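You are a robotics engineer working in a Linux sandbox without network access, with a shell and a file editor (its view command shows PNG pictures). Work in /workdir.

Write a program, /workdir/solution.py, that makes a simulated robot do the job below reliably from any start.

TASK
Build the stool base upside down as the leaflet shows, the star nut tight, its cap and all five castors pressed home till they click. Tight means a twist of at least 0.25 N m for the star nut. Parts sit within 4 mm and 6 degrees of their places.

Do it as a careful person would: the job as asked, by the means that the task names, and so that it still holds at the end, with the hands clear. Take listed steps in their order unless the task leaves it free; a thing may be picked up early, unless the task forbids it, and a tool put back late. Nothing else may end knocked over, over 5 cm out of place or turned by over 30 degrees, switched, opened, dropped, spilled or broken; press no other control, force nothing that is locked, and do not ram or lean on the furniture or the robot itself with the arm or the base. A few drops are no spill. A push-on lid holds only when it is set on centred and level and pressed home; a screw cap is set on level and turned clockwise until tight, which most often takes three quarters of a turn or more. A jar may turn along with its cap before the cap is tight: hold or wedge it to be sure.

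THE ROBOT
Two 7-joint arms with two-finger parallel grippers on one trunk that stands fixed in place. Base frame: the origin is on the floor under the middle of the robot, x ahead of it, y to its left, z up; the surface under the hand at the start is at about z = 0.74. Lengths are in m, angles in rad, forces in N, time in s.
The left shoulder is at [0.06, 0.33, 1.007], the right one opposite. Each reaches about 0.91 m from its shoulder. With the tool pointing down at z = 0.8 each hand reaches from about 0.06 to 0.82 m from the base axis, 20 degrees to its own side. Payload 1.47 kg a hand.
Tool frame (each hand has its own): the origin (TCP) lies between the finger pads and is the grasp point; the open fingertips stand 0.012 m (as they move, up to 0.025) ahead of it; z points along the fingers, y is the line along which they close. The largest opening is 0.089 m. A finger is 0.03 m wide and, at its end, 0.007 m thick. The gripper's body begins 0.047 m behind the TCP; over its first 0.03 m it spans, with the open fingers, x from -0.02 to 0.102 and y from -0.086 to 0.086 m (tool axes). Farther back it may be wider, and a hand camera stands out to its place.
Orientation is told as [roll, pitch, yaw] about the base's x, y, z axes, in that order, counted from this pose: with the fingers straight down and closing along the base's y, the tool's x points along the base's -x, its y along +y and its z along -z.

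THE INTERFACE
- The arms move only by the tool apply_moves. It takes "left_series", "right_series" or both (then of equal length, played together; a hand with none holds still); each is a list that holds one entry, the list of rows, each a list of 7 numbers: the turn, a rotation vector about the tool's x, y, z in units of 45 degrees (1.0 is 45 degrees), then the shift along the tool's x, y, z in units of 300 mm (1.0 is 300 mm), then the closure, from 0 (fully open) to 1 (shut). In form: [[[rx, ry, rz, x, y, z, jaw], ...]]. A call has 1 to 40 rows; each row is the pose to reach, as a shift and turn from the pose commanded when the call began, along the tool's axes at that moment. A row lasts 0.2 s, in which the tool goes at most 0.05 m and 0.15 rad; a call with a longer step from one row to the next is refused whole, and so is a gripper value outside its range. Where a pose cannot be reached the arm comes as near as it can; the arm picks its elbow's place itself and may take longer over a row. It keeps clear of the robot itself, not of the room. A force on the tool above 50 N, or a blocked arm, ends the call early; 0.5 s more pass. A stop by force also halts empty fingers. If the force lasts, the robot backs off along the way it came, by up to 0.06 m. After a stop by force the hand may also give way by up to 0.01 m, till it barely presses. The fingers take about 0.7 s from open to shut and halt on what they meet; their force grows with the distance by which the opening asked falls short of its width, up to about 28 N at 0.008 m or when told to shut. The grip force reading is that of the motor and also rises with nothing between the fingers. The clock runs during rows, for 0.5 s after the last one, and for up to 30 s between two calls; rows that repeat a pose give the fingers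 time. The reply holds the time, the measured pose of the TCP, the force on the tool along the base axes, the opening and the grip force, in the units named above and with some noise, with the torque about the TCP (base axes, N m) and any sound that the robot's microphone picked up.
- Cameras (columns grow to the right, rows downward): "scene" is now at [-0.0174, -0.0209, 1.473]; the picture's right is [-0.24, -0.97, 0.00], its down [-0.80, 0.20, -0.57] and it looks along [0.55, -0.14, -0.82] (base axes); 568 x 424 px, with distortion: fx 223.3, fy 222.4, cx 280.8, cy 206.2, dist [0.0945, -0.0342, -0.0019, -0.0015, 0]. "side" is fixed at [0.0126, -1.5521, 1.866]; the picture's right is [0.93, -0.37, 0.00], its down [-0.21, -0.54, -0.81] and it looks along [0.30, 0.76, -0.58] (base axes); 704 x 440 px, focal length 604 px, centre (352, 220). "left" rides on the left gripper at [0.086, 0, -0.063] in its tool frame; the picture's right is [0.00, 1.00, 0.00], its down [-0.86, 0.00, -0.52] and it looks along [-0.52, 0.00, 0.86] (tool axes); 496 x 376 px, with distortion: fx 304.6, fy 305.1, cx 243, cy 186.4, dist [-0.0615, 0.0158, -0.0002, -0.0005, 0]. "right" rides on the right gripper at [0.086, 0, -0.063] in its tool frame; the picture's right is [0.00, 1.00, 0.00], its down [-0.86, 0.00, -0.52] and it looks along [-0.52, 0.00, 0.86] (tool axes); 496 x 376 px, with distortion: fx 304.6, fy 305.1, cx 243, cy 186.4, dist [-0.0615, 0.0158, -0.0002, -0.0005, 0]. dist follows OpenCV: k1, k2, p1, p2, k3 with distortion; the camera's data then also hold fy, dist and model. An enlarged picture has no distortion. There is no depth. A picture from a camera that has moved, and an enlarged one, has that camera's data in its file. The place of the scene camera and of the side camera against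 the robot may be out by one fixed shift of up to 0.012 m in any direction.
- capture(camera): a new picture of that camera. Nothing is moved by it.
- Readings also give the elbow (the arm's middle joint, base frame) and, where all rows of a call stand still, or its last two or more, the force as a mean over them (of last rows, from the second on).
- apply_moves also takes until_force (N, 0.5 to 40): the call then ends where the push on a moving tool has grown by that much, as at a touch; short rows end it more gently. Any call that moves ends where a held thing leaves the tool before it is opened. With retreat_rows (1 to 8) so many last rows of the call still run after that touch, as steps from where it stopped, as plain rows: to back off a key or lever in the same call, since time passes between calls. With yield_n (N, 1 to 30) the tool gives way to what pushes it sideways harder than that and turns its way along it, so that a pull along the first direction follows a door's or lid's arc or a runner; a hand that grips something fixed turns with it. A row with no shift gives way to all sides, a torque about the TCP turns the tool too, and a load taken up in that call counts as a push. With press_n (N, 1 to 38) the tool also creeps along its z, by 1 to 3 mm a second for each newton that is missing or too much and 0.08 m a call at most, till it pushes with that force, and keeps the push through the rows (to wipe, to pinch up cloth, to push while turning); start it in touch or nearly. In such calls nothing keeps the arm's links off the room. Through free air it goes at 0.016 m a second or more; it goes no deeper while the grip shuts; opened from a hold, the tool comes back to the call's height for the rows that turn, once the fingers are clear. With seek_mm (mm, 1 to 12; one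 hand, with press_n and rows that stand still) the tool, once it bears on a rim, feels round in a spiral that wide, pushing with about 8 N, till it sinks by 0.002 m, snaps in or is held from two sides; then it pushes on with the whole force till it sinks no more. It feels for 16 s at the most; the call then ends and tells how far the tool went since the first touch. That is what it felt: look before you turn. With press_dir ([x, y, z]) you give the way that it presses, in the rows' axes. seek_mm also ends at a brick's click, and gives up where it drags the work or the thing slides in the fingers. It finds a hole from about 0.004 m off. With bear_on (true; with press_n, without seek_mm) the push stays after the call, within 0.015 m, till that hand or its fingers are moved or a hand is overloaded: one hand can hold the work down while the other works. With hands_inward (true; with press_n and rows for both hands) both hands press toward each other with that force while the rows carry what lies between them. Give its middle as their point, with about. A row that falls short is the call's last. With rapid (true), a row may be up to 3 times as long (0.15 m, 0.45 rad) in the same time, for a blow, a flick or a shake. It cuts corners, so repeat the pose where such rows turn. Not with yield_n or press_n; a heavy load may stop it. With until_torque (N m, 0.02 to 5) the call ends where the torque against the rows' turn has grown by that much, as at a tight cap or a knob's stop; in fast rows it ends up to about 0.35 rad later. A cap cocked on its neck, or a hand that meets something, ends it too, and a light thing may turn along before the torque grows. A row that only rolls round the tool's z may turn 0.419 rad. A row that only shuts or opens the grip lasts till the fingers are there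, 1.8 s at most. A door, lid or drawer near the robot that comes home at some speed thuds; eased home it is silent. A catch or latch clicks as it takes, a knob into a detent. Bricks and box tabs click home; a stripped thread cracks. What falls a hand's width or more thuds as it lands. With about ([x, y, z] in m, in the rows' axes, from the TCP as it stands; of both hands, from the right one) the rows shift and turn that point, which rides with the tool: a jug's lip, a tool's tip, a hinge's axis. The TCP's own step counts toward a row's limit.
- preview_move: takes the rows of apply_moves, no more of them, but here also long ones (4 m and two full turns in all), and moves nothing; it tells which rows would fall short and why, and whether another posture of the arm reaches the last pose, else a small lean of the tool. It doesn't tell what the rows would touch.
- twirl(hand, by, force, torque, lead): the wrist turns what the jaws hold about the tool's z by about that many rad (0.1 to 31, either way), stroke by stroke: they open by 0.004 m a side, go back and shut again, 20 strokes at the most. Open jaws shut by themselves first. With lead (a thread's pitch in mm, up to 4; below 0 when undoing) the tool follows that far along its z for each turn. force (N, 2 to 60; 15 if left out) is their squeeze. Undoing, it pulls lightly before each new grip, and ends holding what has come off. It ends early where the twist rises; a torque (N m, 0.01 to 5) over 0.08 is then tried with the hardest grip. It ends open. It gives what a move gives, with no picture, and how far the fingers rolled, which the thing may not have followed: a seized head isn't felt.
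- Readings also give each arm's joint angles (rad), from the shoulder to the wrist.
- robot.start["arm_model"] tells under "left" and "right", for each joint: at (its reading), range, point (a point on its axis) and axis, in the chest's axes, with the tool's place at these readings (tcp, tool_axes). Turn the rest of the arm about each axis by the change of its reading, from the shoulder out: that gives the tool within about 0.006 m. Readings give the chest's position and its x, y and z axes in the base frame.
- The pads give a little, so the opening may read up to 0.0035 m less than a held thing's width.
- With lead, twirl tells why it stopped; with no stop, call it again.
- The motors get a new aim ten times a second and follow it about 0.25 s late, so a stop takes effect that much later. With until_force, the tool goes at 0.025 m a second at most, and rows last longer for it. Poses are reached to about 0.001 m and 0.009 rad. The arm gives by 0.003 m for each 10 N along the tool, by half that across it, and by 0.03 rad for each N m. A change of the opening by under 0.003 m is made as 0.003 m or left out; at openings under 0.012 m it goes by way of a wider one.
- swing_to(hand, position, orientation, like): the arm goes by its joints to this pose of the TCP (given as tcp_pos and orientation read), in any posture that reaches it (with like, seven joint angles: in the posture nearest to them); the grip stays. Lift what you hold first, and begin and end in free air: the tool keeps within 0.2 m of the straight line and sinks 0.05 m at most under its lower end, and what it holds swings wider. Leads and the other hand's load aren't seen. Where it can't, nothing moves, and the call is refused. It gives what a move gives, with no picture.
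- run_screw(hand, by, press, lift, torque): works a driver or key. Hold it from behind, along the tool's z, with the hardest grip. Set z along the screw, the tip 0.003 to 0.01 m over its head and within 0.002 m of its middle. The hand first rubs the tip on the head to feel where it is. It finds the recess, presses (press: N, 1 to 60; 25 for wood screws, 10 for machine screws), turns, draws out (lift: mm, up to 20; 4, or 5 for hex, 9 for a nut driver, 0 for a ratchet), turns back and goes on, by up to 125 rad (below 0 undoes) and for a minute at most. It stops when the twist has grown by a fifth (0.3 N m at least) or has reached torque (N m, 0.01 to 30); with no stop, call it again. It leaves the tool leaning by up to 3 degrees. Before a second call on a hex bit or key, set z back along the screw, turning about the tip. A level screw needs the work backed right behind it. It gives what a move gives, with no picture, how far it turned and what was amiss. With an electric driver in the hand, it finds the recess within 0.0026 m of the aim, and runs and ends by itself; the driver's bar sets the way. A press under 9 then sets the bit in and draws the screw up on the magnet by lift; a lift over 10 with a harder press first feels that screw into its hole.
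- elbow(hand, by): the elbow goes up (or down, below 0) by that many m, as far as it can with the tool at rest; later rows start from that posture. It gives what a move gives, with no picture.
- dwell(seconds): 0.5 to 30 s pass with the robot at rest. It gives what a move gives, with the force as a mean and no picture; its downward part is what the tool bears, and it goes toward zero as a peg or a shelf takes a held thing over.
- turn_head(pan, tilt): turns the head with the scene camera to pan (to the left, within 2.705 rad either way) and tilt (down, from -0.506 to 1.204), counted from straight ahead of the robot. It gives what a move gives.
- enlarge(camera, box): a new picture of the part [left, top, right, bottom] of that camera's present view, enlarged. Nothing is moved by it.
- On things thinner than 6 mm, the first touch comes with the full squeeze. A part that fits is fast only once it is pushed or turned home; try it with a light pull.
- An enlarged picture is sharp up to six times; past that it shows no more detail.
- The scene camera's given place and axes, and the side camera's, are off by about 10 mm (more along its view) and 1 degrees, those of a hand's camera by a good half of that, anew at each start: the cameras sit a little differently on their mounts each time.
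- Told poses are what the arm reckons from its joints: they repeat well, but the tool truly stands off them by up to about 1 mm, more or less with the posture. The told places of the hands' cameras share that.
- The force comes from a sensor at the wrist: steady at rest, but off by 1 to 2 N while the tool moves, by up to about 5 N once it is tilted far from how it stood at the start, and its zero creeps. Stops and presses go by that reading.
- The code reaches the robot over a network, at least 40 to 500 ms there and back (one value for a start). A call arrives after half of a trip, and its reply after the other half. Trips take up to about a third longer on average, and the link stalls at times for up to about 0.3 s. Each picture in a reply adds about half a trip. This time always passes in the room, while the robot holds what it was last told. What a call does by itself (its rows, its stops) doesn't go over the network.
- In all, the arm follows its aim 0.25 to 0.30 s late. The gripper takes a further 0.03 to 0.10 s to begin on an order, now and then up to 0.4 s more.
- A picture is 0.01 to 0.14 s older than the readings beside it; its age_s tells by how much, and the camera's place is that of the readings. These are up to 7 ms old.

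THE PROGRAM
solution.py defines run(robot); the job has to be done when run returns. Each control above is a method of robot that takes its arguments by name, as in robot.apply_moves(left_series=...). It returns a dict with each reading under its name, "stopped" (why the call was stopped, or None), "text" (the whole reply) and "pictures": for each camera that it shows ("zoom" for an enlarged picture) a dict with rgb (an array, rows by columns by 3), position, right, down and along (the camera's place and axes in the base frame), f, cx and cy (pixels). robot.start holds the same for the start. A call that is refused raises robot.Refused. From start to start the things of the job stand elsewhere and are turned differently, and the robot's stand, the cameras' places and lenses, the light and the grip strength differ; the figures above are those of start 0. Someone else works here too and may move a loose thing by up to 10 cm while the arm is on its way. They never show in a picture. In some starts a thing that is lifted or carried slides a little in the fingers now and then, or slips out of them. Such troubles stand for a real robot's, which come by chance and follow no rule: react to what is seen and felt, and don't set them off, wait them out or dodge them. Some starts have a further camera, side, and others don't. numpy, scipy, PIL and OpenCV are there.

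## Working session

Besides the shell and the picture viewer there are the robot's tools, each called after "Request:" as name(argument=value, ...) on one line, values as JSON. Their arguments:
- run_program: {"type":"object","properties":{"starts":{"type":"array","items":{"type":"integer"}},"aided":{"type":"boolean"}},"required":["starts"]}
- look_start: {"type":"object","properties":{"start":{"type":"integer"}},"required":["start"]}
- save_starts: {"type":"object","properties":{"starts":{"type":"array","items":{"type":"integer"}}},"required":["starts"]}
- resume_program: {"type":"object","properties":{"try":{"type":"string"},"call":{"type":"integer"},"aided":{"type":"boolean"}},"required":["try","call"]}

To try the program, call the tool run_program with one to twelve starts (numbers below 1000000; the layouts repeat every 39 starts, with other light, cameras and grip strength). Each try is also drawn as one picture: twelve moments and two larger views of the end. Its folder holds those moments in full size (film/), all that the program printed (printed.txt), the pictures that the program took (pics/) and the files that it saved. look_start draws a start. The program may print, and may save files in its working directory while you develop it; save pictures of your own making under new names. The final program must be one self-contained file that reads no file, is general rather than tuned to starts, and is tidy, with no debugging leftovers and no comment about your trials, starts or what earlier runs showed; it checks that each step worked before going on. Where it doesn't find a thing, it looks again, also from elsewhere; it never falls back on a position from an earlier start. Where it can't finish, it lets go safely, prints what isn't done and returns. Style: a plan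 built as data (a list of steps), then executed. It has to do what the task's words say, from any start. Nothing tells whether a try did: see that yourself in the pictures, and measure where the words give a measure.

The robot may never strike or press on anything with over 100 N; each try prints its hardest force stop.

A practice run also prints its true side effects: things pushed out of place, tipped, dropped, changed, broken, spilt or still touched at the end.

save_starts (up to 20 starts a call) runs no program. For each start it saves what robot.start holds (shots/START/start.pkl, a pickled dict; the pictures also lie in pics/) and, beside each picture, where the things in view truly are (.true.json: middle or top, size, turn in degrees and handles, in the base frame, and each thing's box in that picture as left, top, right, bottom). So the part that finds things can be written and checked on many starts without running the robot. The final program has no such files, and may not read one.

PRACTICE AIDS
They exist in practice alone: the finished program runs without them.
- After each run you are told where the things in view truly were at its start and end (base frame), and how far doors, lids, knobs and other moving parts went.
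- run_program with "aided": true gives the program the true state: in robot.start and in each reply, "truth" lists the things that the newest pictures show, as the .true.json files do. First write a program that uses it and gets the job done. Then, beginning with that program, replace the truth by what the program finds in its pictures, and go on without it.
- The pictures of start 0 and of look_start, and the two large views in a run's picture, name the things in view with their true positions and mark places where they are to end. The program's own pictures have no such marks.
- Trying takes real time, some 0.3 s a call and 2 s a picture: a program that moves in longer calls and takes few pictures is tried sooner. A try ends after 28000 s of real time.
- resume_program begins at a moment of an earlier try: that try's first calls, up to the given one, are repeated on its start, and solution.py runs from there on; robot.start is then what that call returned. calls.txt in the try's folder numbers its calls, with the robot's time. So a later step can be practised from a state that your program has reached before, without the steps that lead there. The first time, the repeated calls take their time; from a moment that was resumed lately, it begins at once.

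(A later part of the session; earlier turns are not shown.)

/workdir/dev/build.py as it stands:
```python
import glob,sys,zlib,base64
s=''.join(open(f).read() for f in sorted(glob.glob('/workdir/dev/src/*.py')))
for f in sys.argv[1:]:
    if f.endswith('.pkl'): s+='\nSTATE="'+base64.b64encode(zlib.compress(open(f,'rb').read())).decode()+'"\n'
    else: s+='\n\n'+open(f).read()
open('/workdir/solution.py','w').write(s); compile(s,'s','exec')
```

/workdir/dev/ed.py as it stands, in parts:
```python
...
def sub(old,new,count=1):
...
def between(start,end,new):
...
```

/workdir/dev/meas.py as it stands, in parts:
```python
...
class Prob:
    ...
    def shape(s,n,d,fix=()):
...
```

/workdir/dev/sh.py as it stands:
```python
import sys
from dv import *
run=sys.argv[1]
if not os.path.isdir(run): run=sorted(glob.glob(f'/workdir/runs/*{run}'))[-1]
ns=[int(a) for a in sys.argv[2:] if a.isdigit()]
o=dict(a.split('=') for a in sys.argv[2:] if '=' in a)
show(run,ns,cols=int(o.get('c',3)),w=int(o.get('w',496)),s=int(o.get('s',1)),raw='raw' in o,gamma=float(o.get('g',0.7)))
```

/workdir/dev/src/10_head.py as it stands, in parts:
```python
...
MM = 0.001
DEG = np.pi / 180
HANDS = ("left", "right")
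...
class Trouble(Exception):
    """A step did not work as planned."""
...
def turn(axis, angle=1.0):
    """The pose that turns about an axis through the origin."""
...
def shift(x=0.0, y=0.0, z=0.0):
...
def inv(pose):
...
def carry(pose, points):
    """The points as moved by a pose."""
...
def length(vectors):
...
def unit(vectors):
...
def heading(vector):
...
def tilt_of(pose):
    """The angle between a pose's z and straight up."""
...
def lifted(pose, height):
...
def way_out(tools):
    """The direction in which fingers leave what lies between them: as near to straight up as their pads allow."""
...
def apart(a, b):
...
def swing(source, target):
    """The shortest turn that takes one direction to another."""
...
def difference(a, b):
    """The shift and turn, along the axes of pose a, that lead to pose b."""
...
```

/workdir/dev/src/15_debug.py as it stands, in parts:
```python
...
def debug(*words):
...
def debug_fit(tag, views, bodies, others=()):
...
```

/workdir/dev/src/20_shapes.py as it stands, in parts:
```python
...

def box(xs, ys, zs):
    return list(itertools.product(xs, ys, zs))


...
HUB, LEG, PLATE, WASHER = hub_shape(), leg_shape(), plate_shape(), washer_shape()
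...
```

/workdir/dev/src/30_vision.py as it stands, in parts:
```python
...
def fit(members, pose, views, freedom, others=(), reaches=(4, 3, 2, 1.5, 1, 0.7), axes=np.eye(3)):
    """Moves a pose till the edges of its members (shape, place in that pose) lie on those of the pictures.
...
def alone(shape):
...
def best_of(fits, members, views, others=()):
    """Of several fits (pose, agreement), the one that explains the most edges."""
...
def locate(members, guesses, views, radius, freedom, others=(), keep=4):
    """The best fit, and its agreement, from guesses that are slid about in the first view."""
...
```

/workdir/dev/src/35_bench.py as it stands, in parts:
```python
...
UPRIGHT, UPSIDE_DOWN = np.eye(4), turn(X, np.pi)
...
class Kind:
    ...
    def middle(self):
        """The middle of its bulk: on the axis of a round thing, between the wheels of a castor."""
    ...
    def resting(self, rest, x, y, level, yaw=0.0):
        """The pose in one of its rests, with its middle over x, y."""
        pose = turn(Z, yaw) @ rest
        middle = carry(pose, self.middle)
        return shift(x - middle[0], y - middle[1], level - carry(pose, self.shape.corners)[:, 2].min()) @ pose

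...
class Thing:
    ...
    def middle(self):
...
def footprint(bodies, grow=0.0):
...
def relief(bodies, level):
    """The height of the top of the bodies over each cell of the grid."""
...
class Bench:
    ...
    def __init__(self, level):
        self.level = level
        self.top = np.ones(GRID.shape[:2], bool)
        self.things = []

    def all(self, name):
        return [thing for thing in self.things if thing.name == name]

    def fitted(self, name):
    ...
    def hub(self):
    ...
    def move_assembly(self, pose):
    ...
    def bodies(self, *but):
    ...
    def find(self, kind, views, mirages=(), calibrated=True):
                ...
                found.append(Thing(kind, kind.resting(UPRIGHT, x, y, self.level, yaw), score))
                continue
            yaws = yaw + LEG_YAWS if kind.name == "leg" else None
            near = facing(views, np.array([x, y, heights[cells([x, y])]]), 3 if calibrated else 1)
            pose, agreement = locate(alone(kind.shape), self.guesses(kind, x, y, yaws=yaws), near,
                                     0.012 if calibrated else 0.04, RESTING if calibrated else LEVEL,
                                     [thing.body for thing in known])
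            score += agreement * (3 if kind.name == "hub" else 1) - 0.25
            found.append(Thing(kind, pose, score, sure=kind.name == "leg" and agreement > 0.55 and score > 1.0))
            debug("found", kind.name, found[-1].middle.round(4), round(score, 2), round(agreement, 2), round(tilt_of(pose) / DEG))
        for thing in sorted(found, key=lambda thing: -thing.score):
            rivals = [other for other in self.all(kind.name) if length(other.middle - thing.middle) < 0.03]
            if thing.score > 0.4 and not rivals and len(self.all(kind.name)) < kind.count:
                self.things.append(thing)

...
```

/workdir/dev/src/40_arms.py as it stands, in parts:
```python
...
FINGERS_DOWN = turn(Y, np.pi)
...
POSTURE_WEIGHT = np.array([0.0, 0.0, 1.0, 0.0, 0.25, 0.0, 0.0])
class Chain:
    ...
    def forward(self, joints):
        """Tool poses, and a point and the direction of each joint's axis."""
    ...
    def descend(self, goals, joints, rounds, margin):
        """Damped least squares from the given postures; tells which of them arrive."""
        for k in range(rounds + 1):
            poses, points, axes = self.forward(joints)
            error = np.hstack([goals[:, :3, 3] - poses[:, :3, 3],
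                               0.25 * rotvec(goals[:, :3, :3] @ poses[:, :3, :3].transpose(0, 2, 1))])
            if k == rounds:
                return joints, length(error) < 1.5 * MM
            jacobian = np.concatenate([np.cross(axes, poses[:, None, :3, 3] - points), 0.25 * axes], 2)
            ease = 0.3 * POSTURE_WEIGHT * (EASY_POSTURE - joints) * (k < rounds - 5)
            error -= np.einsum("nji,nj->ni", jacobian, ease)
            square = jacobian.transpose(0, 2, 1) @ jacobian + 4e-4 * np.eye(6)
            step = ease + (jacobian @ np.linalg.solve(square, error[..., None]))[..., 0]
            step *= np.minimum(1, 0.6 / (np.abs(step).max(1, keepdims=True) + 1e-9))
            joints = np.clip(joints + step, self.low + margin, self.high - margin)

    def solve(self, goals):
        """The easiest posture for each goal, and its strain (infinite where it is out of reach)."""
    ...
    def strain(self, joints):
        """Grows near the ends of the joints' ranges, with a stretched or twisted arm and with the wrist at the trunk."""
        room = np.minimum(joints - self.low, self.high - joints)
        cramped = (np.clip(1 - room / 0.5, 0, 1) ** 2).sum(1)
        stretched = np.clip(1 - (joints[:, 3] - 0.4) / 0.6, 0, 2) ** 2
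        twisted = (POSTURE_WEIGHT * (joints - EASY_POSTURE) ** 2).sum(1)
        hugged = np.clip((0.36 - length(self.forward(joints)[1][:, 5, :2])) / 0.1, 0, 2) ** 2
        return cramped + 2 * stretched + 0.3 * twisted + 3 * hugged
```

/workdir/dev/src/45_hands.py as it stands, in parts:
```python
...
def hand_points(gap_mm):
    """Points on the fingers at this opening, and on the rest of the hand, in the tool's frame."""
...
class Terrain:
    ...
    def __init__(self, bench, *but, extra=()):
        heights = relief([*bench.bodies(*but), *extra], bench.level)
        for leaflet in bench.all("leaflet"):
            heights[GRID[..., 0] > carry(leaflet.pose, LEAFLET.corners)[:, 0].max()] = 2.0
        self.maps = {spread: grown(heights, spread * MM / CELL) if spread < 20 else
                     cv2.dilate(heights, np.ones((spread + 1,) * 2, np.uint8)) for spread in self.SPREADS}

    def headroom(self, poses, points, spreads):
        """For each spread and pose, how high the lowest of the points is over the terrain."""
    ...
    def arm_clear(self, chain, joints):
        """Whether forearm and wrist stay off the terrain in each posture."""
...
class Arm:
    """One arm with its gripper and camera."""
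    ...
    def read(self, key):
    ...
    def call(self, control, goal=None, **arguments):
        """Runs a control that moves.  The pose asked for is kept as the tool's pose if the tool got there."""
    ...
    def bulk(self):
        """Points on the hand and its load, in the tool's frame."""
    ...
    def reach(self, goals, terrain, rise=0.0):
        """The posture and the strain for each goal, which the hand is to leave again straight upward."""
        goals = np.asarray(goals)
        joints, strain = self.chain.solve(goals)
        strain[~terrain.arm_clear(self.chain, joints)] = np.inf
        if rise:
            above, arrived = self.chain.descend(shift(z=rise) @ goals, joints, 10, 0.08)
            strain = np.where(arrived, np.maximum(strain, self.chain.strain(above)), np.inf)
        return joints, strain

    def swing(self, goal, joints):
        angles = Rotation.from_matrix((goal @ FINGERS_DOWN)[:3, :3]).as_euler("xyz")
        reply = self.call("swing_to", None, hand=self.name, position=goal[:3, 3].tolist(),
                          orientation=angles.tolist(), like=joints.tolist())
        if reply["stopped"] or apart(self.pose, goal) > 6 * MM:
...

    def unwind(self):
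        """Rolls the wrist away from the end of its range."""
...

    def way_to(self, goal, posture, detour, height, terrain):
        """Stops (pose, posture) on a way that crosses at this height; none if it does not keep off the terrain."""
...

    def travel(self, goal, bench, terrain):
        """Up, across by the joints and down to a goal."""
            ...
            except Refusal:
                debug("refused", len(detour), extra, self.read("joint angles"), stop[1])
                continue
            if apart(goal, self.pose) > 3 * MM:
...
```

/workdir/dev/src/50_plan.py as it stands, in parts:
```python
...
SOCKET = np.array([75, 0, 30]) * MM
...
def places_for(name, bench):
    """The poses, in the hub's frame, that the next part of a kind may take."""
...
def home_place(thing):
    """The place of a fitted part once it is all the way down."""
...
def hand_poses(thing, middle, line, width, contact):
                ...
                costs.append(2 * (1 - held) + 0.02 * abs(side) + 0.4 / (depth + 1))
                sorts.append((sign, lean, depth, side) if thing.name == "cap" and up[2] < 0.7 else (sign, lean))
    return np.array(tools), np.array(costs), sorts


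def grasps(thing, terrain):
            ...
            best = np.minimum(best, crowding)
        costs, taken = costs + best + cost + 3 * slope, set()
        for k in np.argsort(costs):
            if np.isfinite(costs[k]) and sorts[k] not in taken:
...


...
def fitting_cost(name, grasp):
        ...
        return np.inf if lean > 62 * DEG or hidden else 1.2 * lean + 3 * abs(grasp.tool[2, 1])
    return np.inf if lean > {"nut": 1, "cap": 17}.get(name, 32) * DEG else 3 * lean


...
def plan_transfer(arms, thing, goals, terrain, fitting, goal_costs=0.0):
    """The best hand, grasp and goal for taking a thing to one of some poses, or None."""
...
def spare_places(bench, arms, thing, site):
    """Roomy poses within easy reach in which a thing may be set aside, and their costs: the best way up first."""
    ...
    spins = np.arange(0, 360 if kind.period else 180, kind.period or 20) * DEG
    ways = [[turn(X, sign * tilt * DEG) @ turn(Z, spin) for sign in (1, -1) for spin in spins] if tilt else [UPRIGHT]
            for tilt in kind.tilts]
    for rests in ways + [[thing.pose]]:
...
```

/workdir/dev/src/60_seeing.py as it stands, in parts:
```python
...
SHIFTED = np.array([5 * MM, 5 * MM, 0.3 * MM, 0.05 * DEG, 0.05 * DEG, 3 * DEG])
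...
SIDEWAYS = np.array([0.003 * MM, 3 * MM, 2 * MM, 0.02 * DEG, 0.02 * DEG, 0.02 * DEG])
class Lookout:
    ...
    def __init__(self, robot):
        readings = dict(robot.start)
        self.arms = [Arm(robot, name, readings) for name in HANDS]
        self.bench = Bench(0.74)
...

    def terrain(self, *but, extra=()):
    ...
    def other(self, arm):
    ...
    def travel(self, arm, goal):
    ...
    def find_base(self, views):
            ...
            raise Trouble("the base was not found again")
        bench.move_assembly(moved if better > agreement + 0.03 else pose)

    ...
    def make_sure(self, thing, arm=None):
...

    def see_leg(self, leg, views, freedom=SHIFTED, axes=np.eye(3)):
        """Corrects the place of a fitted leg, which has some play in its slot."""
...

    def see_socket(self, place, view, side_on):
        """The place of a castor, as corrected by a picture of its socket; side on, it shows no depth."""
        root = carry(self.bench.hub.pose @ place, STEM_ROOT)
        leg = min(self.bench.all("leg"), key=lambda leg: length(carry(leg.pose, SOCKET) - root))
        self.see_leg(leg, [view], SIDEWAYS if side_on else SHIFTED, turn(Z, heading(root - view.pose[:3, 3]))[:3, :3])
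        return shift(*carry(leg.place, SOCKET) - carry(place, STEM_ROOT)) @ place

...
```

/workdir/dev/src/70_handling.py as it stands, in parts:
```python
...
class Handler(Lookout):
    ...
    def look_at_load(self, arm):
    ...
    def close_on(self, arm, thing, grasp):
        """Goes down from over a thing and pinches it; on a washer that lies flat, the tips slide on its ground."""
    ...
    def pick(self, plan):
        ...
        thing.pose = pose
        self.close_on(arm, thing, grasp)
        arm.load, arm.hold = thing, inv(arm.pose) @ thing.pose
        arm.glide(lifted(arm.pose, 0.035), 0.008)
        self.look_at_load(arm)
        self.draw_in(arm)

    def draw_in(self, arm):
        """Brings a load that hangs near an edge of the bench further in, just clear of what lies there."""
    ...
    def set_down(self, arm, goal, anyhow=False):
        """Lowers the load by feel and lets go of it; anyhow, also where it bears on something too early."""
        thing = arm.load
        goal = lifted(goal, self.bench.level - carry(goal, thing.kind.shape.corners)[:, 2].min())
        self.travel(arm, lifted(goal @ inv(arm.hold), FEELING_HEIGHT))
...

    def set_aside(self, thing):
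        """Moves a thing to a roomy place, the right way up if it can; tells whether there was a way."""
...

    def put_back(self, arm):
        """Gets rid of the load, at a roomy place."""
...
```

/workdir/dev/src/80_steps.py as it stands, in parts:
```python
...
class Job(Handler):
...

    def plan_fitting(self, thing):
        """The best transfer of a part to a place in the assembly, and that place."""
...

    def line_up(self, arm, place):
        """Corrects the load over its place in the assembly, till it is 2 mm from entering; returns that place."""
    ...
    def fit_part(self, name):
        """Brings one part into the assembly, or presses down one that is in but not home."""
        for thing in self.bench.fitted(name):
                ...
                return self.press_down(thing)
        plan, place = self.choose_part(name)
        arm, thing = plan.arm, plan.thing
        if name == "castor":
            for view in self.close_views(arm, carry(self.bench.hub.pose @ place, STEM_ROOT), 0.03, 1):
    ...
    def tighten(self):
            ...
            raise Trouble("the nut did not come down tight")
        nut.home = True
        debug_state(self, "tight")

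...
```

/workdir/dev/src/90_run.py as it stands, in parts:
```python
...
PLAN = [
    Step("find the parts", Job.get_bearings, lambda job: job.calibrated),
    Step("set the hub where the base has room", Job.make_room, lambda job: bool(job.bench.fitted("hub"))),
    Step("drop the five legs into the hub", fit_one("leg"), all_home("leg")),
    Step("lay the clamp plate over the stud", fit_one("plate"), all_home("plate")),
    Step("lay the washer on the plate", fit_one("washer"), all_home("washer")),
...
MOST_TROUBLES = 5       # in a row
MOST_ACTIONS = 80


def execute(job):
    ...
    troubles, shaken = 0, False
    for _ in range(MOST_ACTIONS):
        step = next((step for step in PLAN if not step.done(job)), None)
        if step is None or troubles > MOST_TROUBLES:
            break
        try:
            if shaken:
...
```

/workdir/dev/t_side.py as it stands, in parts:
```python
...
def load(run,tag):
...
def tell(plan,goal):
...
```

```bash
cd /workdir/dev; cat > e5.py <<'EOF'
from ed import *
# IK: pinned joints are left out
sub('''            ease = 0.3 * POSTURE_WEIGHT''','''            if 2 * k > rounds:      # joints that have run into their stops are left there
                jacobian *= (np.minimum(joints - self.low, self.high - joints) > margin + 1e-6)[..., None]
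            ease = 0.3 * POSTURE_WEIGHT''')
sub('''        """Grows near the ends of the joints' ranges, with a stretched or twisted arm and with the wrist at the trunk."""''',
    '''        """Grows near the joints' stops, with a stretched or twisted arm and with the wrist bent back or at the trunk."""''')
sub('''        return cramped + 2 * stretched + 0.3 * twisted + 3 * hugged''',
    '''        bent_back = np.clip((0.3 - joints[:, 5]) / 0.5, 0, 1)
        return cramped + 2 * stretched + 0.3 * twisted + 3 * hugged + bent_back''')
sub('''which the hand is to leave again straight upward."""''','''which the hand is to leave again by this rise."""''')
sub('''            above, arrived = self.chain.descend(shift(z=rise) @ goals, joints, 10, 0.08)''',
    '''            exits = goals.copy()
            exits[:, :3, 3] += rise * way_out(goals)
            above, arrived = self.chain.descend(exits, joints, 10, 0.08)''')
between('''    def swing(self, goal, joints):''','''    def unwind(''','''    def swing(self, goal, joints, splits=4):
        """Goes to a goal by the joints; a swing that the robot refuses is made in halves."""
        angles = Rotation.from_matrix((goal @ FINGERS_DOWN)[:3, :3]).as_euler("xyz")
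        try:
            reply = self.call("swing_to", hand=self.name, position=goal[:3, 3].tolist(),
                              orientation=angles.tolist(), like=joints.tolist())
        except Refusal:
            debug("refused", splits, self.read("joint angles"), joints)
            if not splits:
                raise
            half = (self.read("joint angles") + joints) / 2
            self.swing(self.chain.forward(half[None])[0][0], half, splits - 1)
            return self.swing(goal, joints, splits - 1)
        if reply["stopped"] or apart(self.pose, goal) > 6 * MM:
            raise Trouble(f"the {self.name} arm did not swing through ({reply['stopped']})")

''')
between('''    def way_to(''','''    def travel(self, goal, bench''','''    def risen(self, pose, posture, height):
        """The pose and posture over a pose that put hand and load this high, drawn in if the arm is stretched."""
        rise = max(0.0, height - carry(pose, self.bulk())[:, 2].min())
        inward = unit((self.chain.points[0] - pose[:3, 3]) * [1, 1, 0])
        poses = np.array([shift(*rise * (Z + share * inward)) @ pose for share in (0, 0.4, 0.8)])
        postures, arrived = self.chain.descend(poses, np.tile(posture, (3, 1)), 10, 0.0)
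        return (poses[arrived.argmax()], postures[arrived.argmax()]) if arrived.any() else None

    def way_to(self, goal, posture, detour, height, terrain):
        """Stops (pose, posture) on a way that crosses at this height; none if it does not keep off the terrain."""
        stops = [self.risen(self.pose, self.read("joint angles"), height),
                 *((pose, self.chain.solve([pose])[0][0]) for pose in detour), self.risen(goal, posture, height)]
        if not all(stops):
            return []
        way = np.vstack([np.linspace(a, b, 30) for (_, a), (_, b) in zip(stops[:-1], stops[1:])])
        room = terrain.headroom(self.chain.forward(way)[0], self.bulk(), (24,))[0]
        clear = room.min() > min(0.012, room[0] - 0.002, room[-1] - 0.002)
        return stops if clear and terrain.arm_clear(self.chain, way[2:-2]).all() else []

''')
sub('''                debug("refused", len(detour), extra, self.read("joint angles"), stop[1])
''','')
# legs are sure from the survey only when upright
sub('''            found.append(Thing(kind, pose, score, sure=kind.name == "leg" and agreement > 0.55 and score > 1.0))''',
    '''            plain = kind.name == "leg" and tilt_of(pose) < 1 * DEG and agreement > 0.55 and score > 1.0
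            found.append(Thing(kind, pose, score, sure=plain))''')
# cap
sub('''if thing.name == "cap" and up[2] < 0.7 else''','''if thing.name == "cap" else''')
sub('''    return np.inf if lean > {"nut": 1''','''    if name == "cap" and carry(grasp.tool, hand_points(18)[0])[:, 2].min() < 1.5 * MM:
        return np.inf
    return np.inf if lean > {"nut": 1''')
sub('''        nut.home = True
''','''        nut.place, nut.home = home_place(nut), True
        bench.move_assembly(bench.hub.pose)
''')
# base and legs
sub('''        bench.move_assembly(moved if better > agreement + 0.03 else pose)''',
    '''        pose = moved if better > agreement + 0.03 else pose
        if length(difference(bench.hub.pose, pose) * [1, 1, 0, 0, 0, 0.12]) > 2.5 * MM:
            bench.move_assembly(pose)''')
between('''    def see_leg(''','''    def see_socket(''','''    def see_leg(self, leg, views, side_on=False):
        """Corrects the place of a fitted leg, which has some play in its slot; side on, a picture shows no depth."""
        members, others = alone(LEG), self.bench.bodies(leg)
        axes = turn(Z, heading(carry(leg.pose, SOCKET) - views[0].pose[:3, 3]))[:3, :3]
        fits = [fit(members, leg.pose, views, SIDEWAYS if side_on else SHIFTED, others, axes=axes)]
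        if not side_on:
            guesses = [leg.pose @ turn(Z, yaw * DEG) for yaw in range(-4, 5)]
            fits.append(locate(members, guesses, views, 0.01, SHIFTED, others, 2))
        pose, agreement = best_of(fits, members, views, others)
        debug("leg", (difference(leg.pose, pose) * 1000).round(2), np.array([f[1] for f in fits]))
        debug_fit("leg", views, [(LEG, pose)], others)
        if agreement < 0.35:
            raise Trouble("a leg is not where it was fitted")
        leg.pose, leg.place = pose, inv(self.bench.hub.pose) @ pose

''')
sub('''as corrected by a picture of its socket; side on, it shows no depth."""''','''as corrected by a picture of its socket."""''')
sub('''        self.see_leg(leg, [view], SIDEWAYS if side_on else SHIFTED, turn(Z, heading(root - view.pose[:3, 3]))[:3, :3])''',
    '''        self.see_leg(leg, [view], side_on)''')
# setting aside
sub('''    ways = [[turn(X, sign * tilt * DEG) @ turn(Z, spin) for sign in (1, -1) for spin in spins] if tilt else [UPRIGHT]
            for tilt in kind.tilts]''','''    ways = [[turn(X, sign * tilt * DEG) @ turn(Z, spin) for sign in (1, -1) for spin in spins] if tilt else [UPRIGHT]
            for tilt in kind.tilts if tilt == kind.tilts[0] or (tilt + 20) * DEG < tilt_of(thing.pose)]''')
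between('''    def set_aside(''','''    def put_back(''','''    def set_aside(self, thing, useful=None):
        """Moves a thing to a roomy place, the right way up if it can; tells whether there was a way.

        useful tells of a pose whether it is worth moving a thing there that is the right way up already.
        """
        self.make_sure(thing)
        right_way_up = abs(tilt_of(thing.pose) - thing.kind.tilts[0] * DEG) < 4 * DEG
        for goals, costs in spare_places(self.bench, self.arms, thing, self.site):
            for _ in range(5):
                plan = plan_transfer(self.arms, thing, goals, self.terrain(thing), False, costs)
                if plan is None:
                    break
                goal = goals[plan.goal]
                debug("aside", thing.name, thing.middle, "->", carry(goal, thing.kind.middle), tilt_of(goal) / DEG)
                if not (useful and right_way_up) or useful(grounded(thing.kind.shape, goal, self.bench.level)):
                    self.pick(plan)
                    self.set_down(plan.arm, goal)
                    return True
                costs = costs + 20 * (length(goals[:, :2, 3] - goal[:2, 3]) < 0.06)
        return False

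    def shift_away(self, thing, useful=None):
        """Sets a thing aside, or else a neighbour that hinders the fingers."""
        neighbours = sorted((other for other in self.bench.things if other.free and other is not thing and
                             (footprint([other.body]) & footprint([thing.body], 0.08)).any()),
                            key=lambda other: length(other.middle - thing.middle))
        if not self.set_aside(thing, useful) and not any(map(self.set_aside, neighbours)):
            raise Trouble(f"there is no way to take hold of the {thing.name}")

''')
sub('''        goal = lifted(goal, self.bench.level - carry(goal, thing.kind.shape.corners)[:, 2].min())''',
    '''        goal = grounded(thing.kind.shape, goal, self.bench.level)''')
sub('''        return shift(x - middle[0], y - middle[1], level - carry(pose, self.shape.corners)[:, 2].min()) @ pose''',
    '''        return grounded(self.shape, shift(x - middle[0], y - middle[1]) @ pose, level)''')
sub('''def box(xs, ys, zs):''','''def grounded(shape, pose, level):
    """The pose, raised or lowered till the shape stands on a level."""
    return lifted(pose, level - carry(pose, shape.corners)[:, 2].min())


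def box(xs, ys, zs):''')
between('''    def plan_fitting(''','''    def line_up(''','''    def plan_fitting(self, thing, pose=None):
        """The best transfer of a part to a place in the assembly, and that place; with a pose, as if it lay so."""
        bench = self.bench
        places = [place for place in places_for(thing.name, bench) if thing.name != "leg" or not self.blockers(place, thing)]
        part = thing if pose is None else replace(thing, pose=pose)
        plan = plan_transfer(self.arms, part, [bench.hub.pose @ place for place in places], self.terrain(thing), True)
        debug("plan", thing.name, part.middle, plan and plan.cost)
        return (plan, places[plan.goal]) if plan else None

    def choose_part(self, name):
        """The next part of a kind, seen from close by, with its transfer and place where it can be fitted as it lies."""
        bench = self.bench
        parts = sorted((thing for thing in bench.all(name) if thing.free), key=lambda thing: apart(thing.pose, bench.hub.pose))
        if not parts:
            raise Trouble(f"no {name} was found")
        choices = []
        for part in parts:
            choices += filter(None, [self.plan_fitting(part)])
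            if choices and choices[-1][0].cost < (4.5 if name == "castor" else 3):
                break
        plan, place = min(choices, key=lambda choice: choice[0].cost, default=(None, None))
        part = plan.thing if plan else parts[0]
        if part.sure:
            return part, plan, place
        self.make_sure(part, plan and plan.arm)
        return self.choose_part(name)

    def clear_way(self, part):
        """One move toward fitting a part: a slot is cleared, or the part is laid where a fit grip can be had."""
        blockers = [self.blockers(place) for place in places_for("leg", self.bench)]
        if blockers and all(blockers):
            self.shift_away(min(blockers, key=len)[0])
        else:
            self.shift_away(part, lambda pose: self.plan_fitting(part, pose))

''')
sub('''        plan, place = self.choose_part(name)
        arm, thing = plan.arm, plan.thing
''','''        thing, plan, place = self.choose_part(name)
        if plan is None:
            return self.clear_way(thing)
        arm = plan.arm
''')
sub('''        """Brings one part into the assembly, or presses down one that is in but not home."""''',
    '''        """Brings one part into the assembly, clears its way, or presses down one that is in but not home."""''')
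# grasps that failed are shunned
sub('''        self.things = []

    def all(''','''        self.things = []
        self.bad_grips = []     # tool poses in which taking hold of something failed

    def all(''')
sub('''        heights = relief([*bench.bodies(*but), *extra], bench.level)
''','''        self.bad_grips = bench.bad_grips
        heights = relief([*bench.bodies(*but), *extra], bench.level)
''')
sub('''        costs, taken = costs + best + cost + 3 * slope, set()
''','''        for bad in terrain.bad_grips:
            best += 3 * ((length(poses[:, :3, 3] - bad[:3, 3]) < 0.025) & (np.abs(poses[:, :3, 1] @ bad[:3, 1]) > 0.9))
        costs, taken = costs + best + cost + 3 * slope, set()
''')
sub('''        self.close_on(arm, thing, grasp)
        arm.load, arm.hold''','''        self.bench.bad_grips.append(pose @ grasp.tool)
        self.close_on(arm, thing, grasp)
        arm.load, arm.hold''')
sub('''        self.look_at_load(arm)
        self.draw_in(arm)''','''        self.look_at_load(arm)
        self.bench.bad_grips.pop()
        self.draw_in(arm)''')
sub('''MOST_ACTIONS = 80
''','''MOST_TIME = 3600        # s
''')
sub('''    for _ in range(MOST_ACTIONS):
        step = next((step for step in PLAN if not step.done(job)), None)
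        if step is None or troubles > MOST_TROUBLES:
            break
''','''    while troubles <= MOST_TROUBLES and job.readings["t"] < MOST_TIME:
        step = next((step for step in PLAN if not step.done(job)), None)
        if step is None:
            break
''')
sub('''        readings = dict(robot.start)
        self.arms = [Arm(robot, name, readings) for name in HANDS]''','''        self.readings = dict(robot.start)
        self.arms = [Arm(robot, name, self.readings) for name in HANDS]''')
EOF
python3 e5.py; python3 build.py; cat > t.py <<'EOF'
from t_side import *
for run,name in (('016_start68','leg'),('016_start84','cap')):
    job=load(run,'end')
    if name=='cap':
        nut=job.bench.fitted('nut')[0];print(nut.place[2,3]);nut.place=home_place(nut);job.bench.move_assembly(job.bench.hub.pose)
    for t in job.bench.all(name):
        if t.free:
            t0=time.time();r=job.plan_fitting(t);print(time.time()-t0)
            if r:
                tell(r[0],job.bench.hub.pose@r[1]);print(r[0].arm.chain.solve([job.bench.hub.pose@r[1]@r[0].grasp.tool]))
EOF
python3 t.py
```

```text
plan leg [0.57   0.474  0.7587] 0.9038
3.3637466430664062
   left cost 0.9 pick lean 0 slope 0.0 place lean 0 slope 0.0 tilt 0 at [ 0.622 -0.054  0.74 ] tcp in thing [-15.      0.     39.622] w 29.9
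(array([[ 0.938,  0.968, -0.529,  1.246,  0.498,  1.054,  2.934]]), array([0.639]))
0.05544389799091376
plan cap [0.588  0.368  0.7459] 1.653
3.380936622619629
   left cost 1.65 pick lean 0 slope 0.0 place lean 0 slope -0.0 tilt 0 at [ 0.531 -0.     0.809] tcp in thing [ 0.    0.   27.35] w 18.0
(array([[ 0.734,  0.497, -0.139,  1.764,  0.083,  0.886, -0.792]]), array([0.001]))
```

```bash
cd /workdir/dev; for s in 78 89 84 41 56 63 57; do echo "== $s"; grep -n -B7 "TROUBLE.*\(not seen\|not in the fingers\|base is not\|did not swing\)" ../runs/016_start$s/log.txt | cut -c1-170 | sed 's/  */ /g' | grep -v "STATE\|^--" | head -34; done
```

```text
== 78
895-hover [ 0.17 -0.02 0.45 -0. 6.25 0.07] 0.7663
896- #536 t=1124.4 r apply [0.5861, -0.6124, 0.8174] F [0.9, 0.5, 0.6] M [-0.01, 0.2, -0.06] gap 0.0648 0.1 
897- #537 t=1127.5 r apply {'until_force': 6} [0.5866, -0.6126, 0.7673] F [0.9, 0.4, 0.3] M [0.0, 0.18, -0.05] gap 0.0648 0.1 
898- #538 t=1129.2 r apply [0.5866, -0.6126, 0.7677] F [0.8, 0.4, 0.4] M [-0.01, 0.2, -0.05] gap 0.0508 27.7 
899- #539 t=1131.6 r apply [0.5863, -0.6122, 0.803] F [0.5, 0.4, 0.5] M [0.02, 0.18, -0.05] gap 0.0496 27.5 
900- #540 look r [ 0.3 -0.5 -0.3 1. -1.5 2. ]
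901-load [ -8.25 -0.07 4.24 -14.39 143.78 28.93] 0.2662 0.1899
902:TROUBLE press the five castors home the castor is not in the fingers as it was taken 
997- #605 t=1260.7 l apply {'press_n': 28, 'press_dir': [0.7290958790212609, 0.011634436304479134, 0.6843126764031863]} [0.616, -0.1719, 0.8069] F [-10.2, 9.0, 27.7] M
998-short -0.0006828
999- #606 t=1263.0 l apply [0.6149, -0.1713, 0.7952] F [-1.3, 1.1, 13.0] M [0.36, 0.11, -0.01] gap 0.0604 2.4 
1000- #607 t=1264.6 l apply [0.6139, -0.1693, 0.8338] F [-0.1, 0.6, 0.0] M [-0.07, -0.01, -0.06] gap 0.0596 0.1 
1001- #608 t=1265.5 l apply [0.6144, -0.1713, 0.8461] F [-0.4, 0.9, -0.4] M [-0.09, -0.09, -0.1] gap 0.0596 0.1 
1002- #609 look l [-0.5 0.3 -0.4 -3.8 2.8 5.3]
1003-seat castor [-0.35 -2.15 0.71] 0.1504 0.4057
1004:TROUBLE press the five castors home the castor is not seen in its place 
1041- #640 t=1320.3 r apply [0.6333, -0.1699, 0.8921] F [0.7, 0.4, 0.2] M [-0.03, 0.12, 0.01] gap 0 22.3 
1042- #641 t=1322.7 r apply [0.6334, -0.1692, 0.8925] F [0.7, 0.2, 0.1] M [0.0, 0.11, 0.01] gap 0.0888 0.1 
1043- #642 t=1324.5 r swing [0.6061, -0.1316, 0.8981] F [0.6, 0.0, 0.1] M [0.02, 0.14, -0.03] gap 0.0888 0 
1044- #643 look r [-0.6 0.4 -0.5 -0.4 -1.9 -0.3]
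1045- #644 t=1326.6 r swing [0.6264, -0.2054, 0.8987] F [0.5, 0.4, 0.3] M [-0.04, 0.07, 0.03] gap 0.0888 0 
1046- #645 look r [ 0.1 0.5 -0.1 -2. -2.4 0.2]
1047-seat castor [ 0.97 2.5 11.85] 0.1738 0.2723
1048:TROUBLE press the five castors home the castor is not seen in its place 
== 89
877- #552 t=1194.3 r apply {'press_n': 18, 'press_dir': [1.2332322430157883e-16, -0.011999712002073592, 0.9999280008639957]} [0.6834, -0.055, 0.8141] F [-4.6, -2.9, 17
878-short -0.0074
879- #553 t=1196.5 r apply [0.6835, -0.055, 0.8144] F [0.5, 0.1, 0.4] M [-0.01, 0.08, -0.01] gap 0.0589 0 
880- #554 t=1197.9 r apply [0.6825, -0.0552, 0.851] F [0.6, 0.4, 0.2] M [-0.03, 0.08, -0.01] gap 0.0589 0 
881- #555 t=1198.7 r apply [0.6829, -0.0555, 0.8628] F [0.5, -0.1, 0.2] M [0.03, 0.06, 0.0] gap 0.0589 0.2 
882- #556 look r [-0. 0.1 -0.6 0.2 0.1 0.6]
883-seat castor [0.93 2.9 0.87] 0.03788 0.2079
884:TROUBLE press the five castors home the castor is not seen in its place 
== 84
259-hover [-0.48 -0.53 0.18 -0.01 -0.13 2.45] 0.7605
260- #158 t=389.2 l apply [0.5729, 0.3794, 0.8297] F [-0.1, -0.4, 0.5] M [0.07, -0.02, 0.0] gap 0.044 0.1 
261- #159 t=392.6 l apply {'until_force': 6} [0.5724, 0.3793, 0.7802] F [0.0, -0.7, 0.5] M [0.12, -0.01, 0.0] gap 0.044 0.1 
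262- #160 t=394.4 l apply [0.5727, 0.3794, 0.78] F [-0.1, -0.2, 0.5] M [0.01, -0.02, 0.0] gap 0.028 28.4 
263- #161 t=396.6 l apply [0.5726, 0.379, 0.8149] F [-0.3, -0.3, -0.9] M [-0.02, -0.07, 0.0] gap 0.028 27.7 
264- #162 look l [ 0.2 0.4 -0.2 -0.9 3.8 1.7]
265-load [ -0.32 -0.25 0.08 -1.16 -11.99 10.32] 0.1642 0.1197
266:TROUBLE drop the five legs into the hub the leg is not in the fingers as it was taken 
== 41
76- #44 t=131.0 l apply [0.5989, 0.0179, 0.8094] F [-0.3, 0.3, 0.5] M [0.06, 0.05, -0.02] gap 0.0092 28.2 
77- #45 t=133.2 l apply [0.5992, 0.0174, 0.8444] F [0.2, 0.0, -5.2] M [0.0, 0.03, 0.0] gap 0.0092 28.1 
78- #46 look l [0. 0.2 0.4 4.3 0.8 0.9]
79-load [ 0.03 0.23 -0.83 -4.06 0.47 -1.95] 0.8217 0.5437
80- #47 t=136.2 l apply [0.5988, 0.0176, 0.9149] F [0.2, -0.3, 0.1] M [0.04, 0.02, 0.0] gap 0 23.1 stopped in row 3 (left hand): the held thing left the tool; the com
81-TROUBLE set the hub where the base has room the hub slipped out of the fingers 
82- #48 t=137.4 l swing [0.5976, 0.0171, 0.9145] F [0.3, -0.5, -0.4] M [0.06, 0.07, 0.0] gap 0 22.4 stopped (left hand): the held thing left the tool; the commanded p
83:TROUBLE set the hub where the base has room the left arm did not swing through (stopped (left hand): the held thing left the tool; the commanded pose is now the measur
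218-load [ 0.87 0.13 -0.86 -1.9 -5.19 8.77] 0.5856 0.4059
219- #124 t=330.0 l apply [0.4881, 0.308, 0.8789] F [0.3, 0.0, -1.1] M [0.0, 0.01, 0.0] gap 0.0268 28.2 
220- #125 t=332.6 l swing [0.6576, -0.0021, 0.8786] F [0.2, -0.1, -1.3] M [0.02, -0.01, 0.0] gap 0.0268 27.6 
221- #126 t=334.2 l apply [0.6574, -0.0022, 0.825] F [0.6, -0.1, -1.0] M [0.01, 0.06, 0.0] gap 0.0268 28.2 
222- #127 look l [-0.1 -1.2 -0.1 -0.7 -2.1 5.2]
223-load [ 0. -0. 0. 0. -0. 0.] 0.6132 0.5932
224-core [-0. -0. 0. 0. 0. -0.] 0
225:TROUBLE drop the five legs into the hub the base is not where it was seen 
== 56
25- #22 look r [-0.4 -0.3 -0.3 -0.1 0.4 -0.3]
26- #23 t=44.7 r swing [0.6731, -0.1161, 0.8832] F [0.2, -0.3, 0.2] M [0.05, 0.03, -0.02] gap 0.089 0.3 
27- #24 look r [ 0.6 -0.2 -0.5 -1.3 -1.4 -0.9]
28- #25 t=50.8 r swing [0.6281, -0.0988, 0.8713] F [0.1, -0.2, 0.2] M [0.03, 0.02, 0.0] gap 0.089 0 
29- #26 look r [-0.2 -0.4 -0.2 -0.9 -0.8 0.4]
30- #27 t=56.8 r swing [0.6404, -0.0674, 0.8647] F [-0.2, -0.2, 0.2] M [0.02, -0.01, 0.02] gap 0.089 0.1 
31- #28 look r [ 0. 0.3 0.2 0. -0.9 -1.2]
32:TROUBLE find the parts the hub was not seen well enough to calibrate on 
158-load [-1.07 -0.4 -0.95 -2.54 -2.18 3.75] 0.707 0.4529
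159- #104 t=261.7 l apply [0.5726, 0.0462, 0.8783] F [0.5, 0.0, -1.8] M [-0.05, 0.06, 0.01] gap 0.0259 28.4 
160- #105 t=268.3 l swing [0.641, 0.0704, 0.8776] F [0.1, -0.2, -1.4] M [0.03, -0.03, 0.01] gap 0.0259 27.5 
161- #106 t=269.8 l apply [0.6412, 0.0704, 0.8236] F [0.4, 0.0, -1.4] M [0.0, 0.01, 0.01] gap 0.0259 28.1 
162- #107 look l [ 0.8 0.7 0.3 -2.8 1.7 4.9]
163-load [ 0. 0. -0. 0. -0. 0.] 0.7094 0.6894
164-core [ 0. 0. -0. 0. 0. -0.] 0
165:TROUBLE drop the five legs into the hub the base is not where it was seen 
== 63
25- #22 look r [ 0.1 -0.5 -0.4 0.6 0.1 -0.3]
26- #23 t=38.6 r swing [0.5513, 0.0134, 0.8808] F [-0.2, 0.0, -0.1] M [0.06, -0.07, 0.02] gap 0.0889 0 
27- #24 look r [-0.2 0.6 -0.2 -0.5 -1.8 -0.4]
28- #25 t=44.9 r swing [0.5048, 0.0039, 0.8753] F [-0.2, 0.0, -0.2] M [0.06, -0.06, 0.01] gap 0.0889 0 
29- #26 look r [-0.3 -0.4 -0.1 2.2 -1.3 -0.6]
30- #27 t=48.1 r swing [0.576, 0.0224, 0.8753] F [-0.2, 0.3, -0.2] M [-0.02, -0.03, 0.01] gap 0.0889 0.1 
31- #28 look r [ 0.2 -0.4 -0.4 -0.4 0.9 0. ]
32:TROUBLE find the parts the hub was not seen well enough to calibrate on 
== 57
1363-hover [ 0.13 0.31 1.35 -0.19 0.07 -0.02] 0.7597
1364- #833 t=1929.2 r apply [0.545, -0.2793, 0.8309] F [-0.3, 0.6, -1.2] M [-0.04, -0.05, -0.01] gap 0.0647 0.1 
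1365- #834 t=1932.0 r apply {'until_force': 6} [0.5444, -0.278, 0.782] F [-0.3, 0.4, -1.5] M [0.0, -0.07, 0.0] gap 0.0647 0 
1366- #835 t=1933.4 r apply [0.5445, -0.278, 0.7821] F [-0.5, 0.7, 1.2] M [-0.03, 0.01, 0.0] gap 0.0497 28.1 
1367- #836 t=1935.2 r apply [0.5443, -0.2779, 0.8166] F [-0.2, 0.6, -2.2] M [-0.02, -0.06, -0.01] gap 0.0497 27.5 
1368- #837 look r [ 0.1 0.7 -0.2 -0.9 -5.1 1.6]
1369-load [ 0.52 0.09 -0.52 5.18 -6.45 -37.23] 0.3799 0.3069
1370:TROUBLE press the five castors home the castor is not in the fingers as it was taken 
```

```bash
cd /workdir/dev; python3 sh.py 016_start78 535 540 609 643 c=4 w=450; cp m.png a1.png; python3 sh.py 016_start89 546 548 556 c=4 w=450; cp m.png a2.png; python3 sh.py 016_start84 157 162 c=4 w=450; cp m.png a3.png; python3 sh.py 016_start41 127 c=1 w=450; cp m.png a4.png;  python3 sh.py 016_start56 107 c=1 w=450; cp m.png a5.png; python3 -c "
import cv2,numpy as np
r=[cv2.imread(f'a{i}.png') for i in range(1,6)]
print([x.shape for x in r])
row3=np.hstack([r[2][:,:900],r[3],r[4]])
W=1800
pad=lambda x: np.pad(x,((0,0),(0,W-x.shape[1]),(0,0)))
cv2.imwrite('m.png',np.vstack([pad(r[0]),pad(r[1]),pad(row3)]))"; W=190 python3 lg.py 016_start89 535 553 a;  W=190 python3 lg.py 016_start78 590 606 a
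```

```text
[(341, 1800, 3), (341, 1800, 3), (341, 1800, 3), (341, 450, 3), (341, 450, 3)]
#535 look r [-1.1 -0.2 -0.2 -1.7 -0.6 3.9]
hover [-0.33 -0.57 -0.27 1.75 0.02 -2.41] 0.6955
#536 t=1162.8 r apply [0.5195 -0.3809 0.8502] F [-0.1 -0.9 0.5] M [0.15 -0.02 -0.01] gap 0.0648 0
#537 t=1165.6 r apply {'until_force': 6} [0.5162 -0.408 0.8089] F [-0.3 -0.9 0.3] M [0.14 -0.04 0.01] gap 0.0648 0.1
#538 t=1167.3 r apply [0.5167 -0.4079 0.8079] F [-0.1 -0.7 0.3] M [0.11 -0.02 -0.01] gap 0.0496 27.5
#539 t=1169.1 r apply [0.5165 -0.4078 0.8429] F [-0.1 -0.7 -0.6] M [0.11 -0.02 -0.01] gap 0.0496 27.6
#540 look r [ 0.3 -0.3 0.4 -2.7 -4.6 -2.6]
load [-0.06 0.09 0.26 7.26 -4.21 4.16] 0.6809 0.6447
#541 t=1170.6 r apply [0.5159 -0.408 0.9161] F [-0.1 -0.7 -0.7] M [0.1 -0.02 -0.01] gap 0.0496 28
#542 t=1173.8 r swing [0.6762 -0.0539 0.9152] F [0.4 0.0 -0.5] M [0.02 0.04 -0.01] gap 0.0496 28.2
#543 t=1175.8 r apply [0.6767 -0.0524 0.8603] F [0.3 0.2 -0.6] M [-0.01 0.03 0.0] gap 0.0496 27.9
#544 look r [-0.4 -0.4 0.5 0.3 -0.5 5.4]
load [-0.03 0.13 0.17 -0.01 1.95 -7.36] 0.7145 0.6921
leg [-0.17 -0.07 0.15 0. 0.05 -0.02] 0.5613
line up [ 0.28 0.55 11.17] [-0.08 -0.02 0. ]
#545 t=1177.3 r apply [0.6761 -0.0532 0.8491] F [0.5 0.0 -0.3] M [0.01 0.05 0.0] gap 0.0496 27.7
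#546 look r [-0.2 0.4 -0. -0.4 1.5 0.3]
load [ 0.07 -0.05 -0.12 -1.9 -2.74 0.08] 0.7287 0.7055
leg [-0.08 -0.03 0.43 0. 0.04 -0.03] 0.622
line up [-0.52 0.01 5.71] [ 0.07 0.13 -0. ]
#547 t=1179.5 r apply [0.6767 -0.0531 0.8444] F [0.2 -0.3 2.3] M [0.02 0.09 0.0] gap 0.0496 27.2
#548 look r [-0.3 0.6 -0. -0.1 1.6 0.6]
load [ 0. -0. 0. -0. 0. -0.] 0.7278 0.7078
leg [-0.02 -0.01 0.21 -0. 0.04 -0.04] 0.6711
line up [-0.22 0.18 0.94] [ 0.08 0.1 -0. ]
#549 t=1180.9 r apply {'until_force': 4} [0.6766 -0.0532 0.8444] F [0.6 0.0 1.1] M [0.03 0.05 -0.01] gap 0.0496 27.7 stopped in row 3 (right hand): far along as the tool got
short 0.0229
#550 t=1191.1 r apply {'press_n': 12 'seek_mm': 4} [0.6817 -0.0554 0.8142] F [0.3 -0.4 0.5] M [0.05 0.04 -0.01] gap 0.0496 27.8 stopped in row 5 (right hand): it sank and bears again or is h
#551 t=1192.5 r apply {'until_force': 4} [0.6814 -0.0558 0.8197] F [0.2 -0.1 -0.2] M [0.03 0.02 -0.01] gap 0.0496 27.8
short -0.002
#552 t=1194.3 r apply {'press_n': 18 } [0.6834 -0.055 0.8141] F [-4.6 -2.9 17.5] M [-0.18 0.4 -0.01] gap 0.0496 27.5
short -0.0074
#553 t=1196.5 r apply [0.6835 -0.055 0.8144] F [0.5 0.1 0.4] M [-0.01 0.08 -0.01] gap 0.0589 0
#590 t=1222.5 l apply [0.5737 -0.3008 0.8789] F [-0.5 0.9 -0.7] M [-0.1 -0.05 -0.06] gap 0.0508 27.2
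refused 0 0 [ 1.145 1.038 -0.323 1.021 -0.489 0.583 1.152] [ 1.078 0.9527 -0.2892 1.0336 -0.6224 1.0406 -1.5378]
#591 t=1223.8 l apply [0.5739 -0.3006 0.9189] F [-0.5 0.9 -1.0] M [-0.1 -0.08 -0.07] gap 0.0508 27.5
refused 0 0.04 [ 1.138 0.984 -0.305 1.004 -0.473 0.642 1.1 ] [ 1.074 0.9172 -0.2821 0.9866 -0.6095 1.1044 -1.5932]
#592 t=1225.0 l apply [0.5734 -0.2998 0.9695] F [0.1 1.0 -1.1] M [-0.12 -0.02 -0.1] gap 0.0508 27.5
refused 0 0.09 [ 1.126 0.935 -0.281 0.946 -0.447 0.735 1.031] [ 1.0649 0.8998 -0.2745 0.8823 -0.5883 1.1997 -1.6714]
#593 t=1227.6 l swing [0.4199 0.3007 1.0799] F [0.4 0.3 -1.1] M [-0.04 0.05 0.01] gap 0.0508 27
#594 t=1231.0 l swing [0.6142 -0.1683 0.9014] F [-0.3 0.9 -0.9] M [-0.1 -0.03 -0.09] gap 0.0508 27.4
#595 t=1232.2 l apply [0.6146 -0.168 0.849] F [-0.1 0.5 -0.7] M [-0.07 -0.01 -0.03] gap 0.0508 27.2
#596 look l [-1.2 0.4 0.2 3.2 0.9 -2.7]
load [ 0. -0. -0. 0. -0. 0.] 0.8498 0.8298
leg [-1.58 0.54 -0.28 -0.01 0.01 0. ] 0.4742
line up [ 1.13 -1.13 13.04] [-0.05 -0.24 -0. ]
#597 t=1233.9 l apply [0.6133 -0.1676 0.8362] F [0.0 0.6 -0.5] M [-0.09 0.04 -0.06] gap 0.0508 28.1
#598 look l [-0. -0.1 0. 2.9 0.9 -3.3]
load [ 0. 0. -0. -0. -0. -0.] 0.8556 0.8356
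leg [ 0.07 -0.02 0.32 -0.02 0. 0. ] 0.5191
line up [ 0.11 -0.25 5.73] [-0.05 -0.25 0. ]
#599 t=1235.4 l apply [0.6133 -0.1676 0.8304] F [-0.2 0.6 -0.8] M [-0.06 -0.02 -0.06] gap 0.0508 27.6
#600 look l [-0. -0.2 0.1 -5.8 2. 5.8]
load [ 0. 0. -0. 0. -0. -0.] 0.836 0.816
leg [ 0.21 -0.07 0.2 -0.02 0.01 -0. ] 0.5056
line up [-0.18 0.42 -0.4 ] [-0.11 0.47 0. ]
#601 t=1237.3 l apply {'until_force': 4} [0.6137 -0.1684 0.8253] F [-0.1 -0.7 -0.5] M [-0.15 -0.05 -0.08] gap 0.0508 28.1 stopped in row 5 (left hand): far along as the tool got
short 0.01681
#602 t=1255.8 l apply {'press_n': 12 'seek_mm': 4} [0.6136 -0.1705 0.8088] F [-1.5 -2.5 7.4] M [-0.06 -0.13 -0.15] gap 0.0508 27.6 ['the left tool went since the first touch: [-0.0001 -0.001
#603 t=1257.1 l apply {'until_force': 4} [0.6137 -0.1702 0.8094] F [-0.9 0.3 1.5] M [-0.04 -0.03 -0.08] gap 0.0508 27.5 stopped in row 3 (left hand): far along as the tool got
short 0.001245
#604 t=1258.9 l apply {'press_n': 18 } [0.6146 -0.1708 0.8082] F [-6.3 5.6 16.2] M [0.23 -0.1 -0.02] gap 0.0508 26.6
short 0.000248
#605 t=1260.7 l apply {'press_n': 28 } [0.616 -0.1719 0.8069] F [-10.2 9.0 27.7] M [0.2 -0.31 0.11] gap 0.0508 27.1 ['heard: snap']
short -0.0006828
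#606 t=1263.0 l apply [0.6149 -0.1713 0.7952] F [-1.3 1.1 13.0] M [0.36 0.11 -0.01] gap 0.0604 2.4
```

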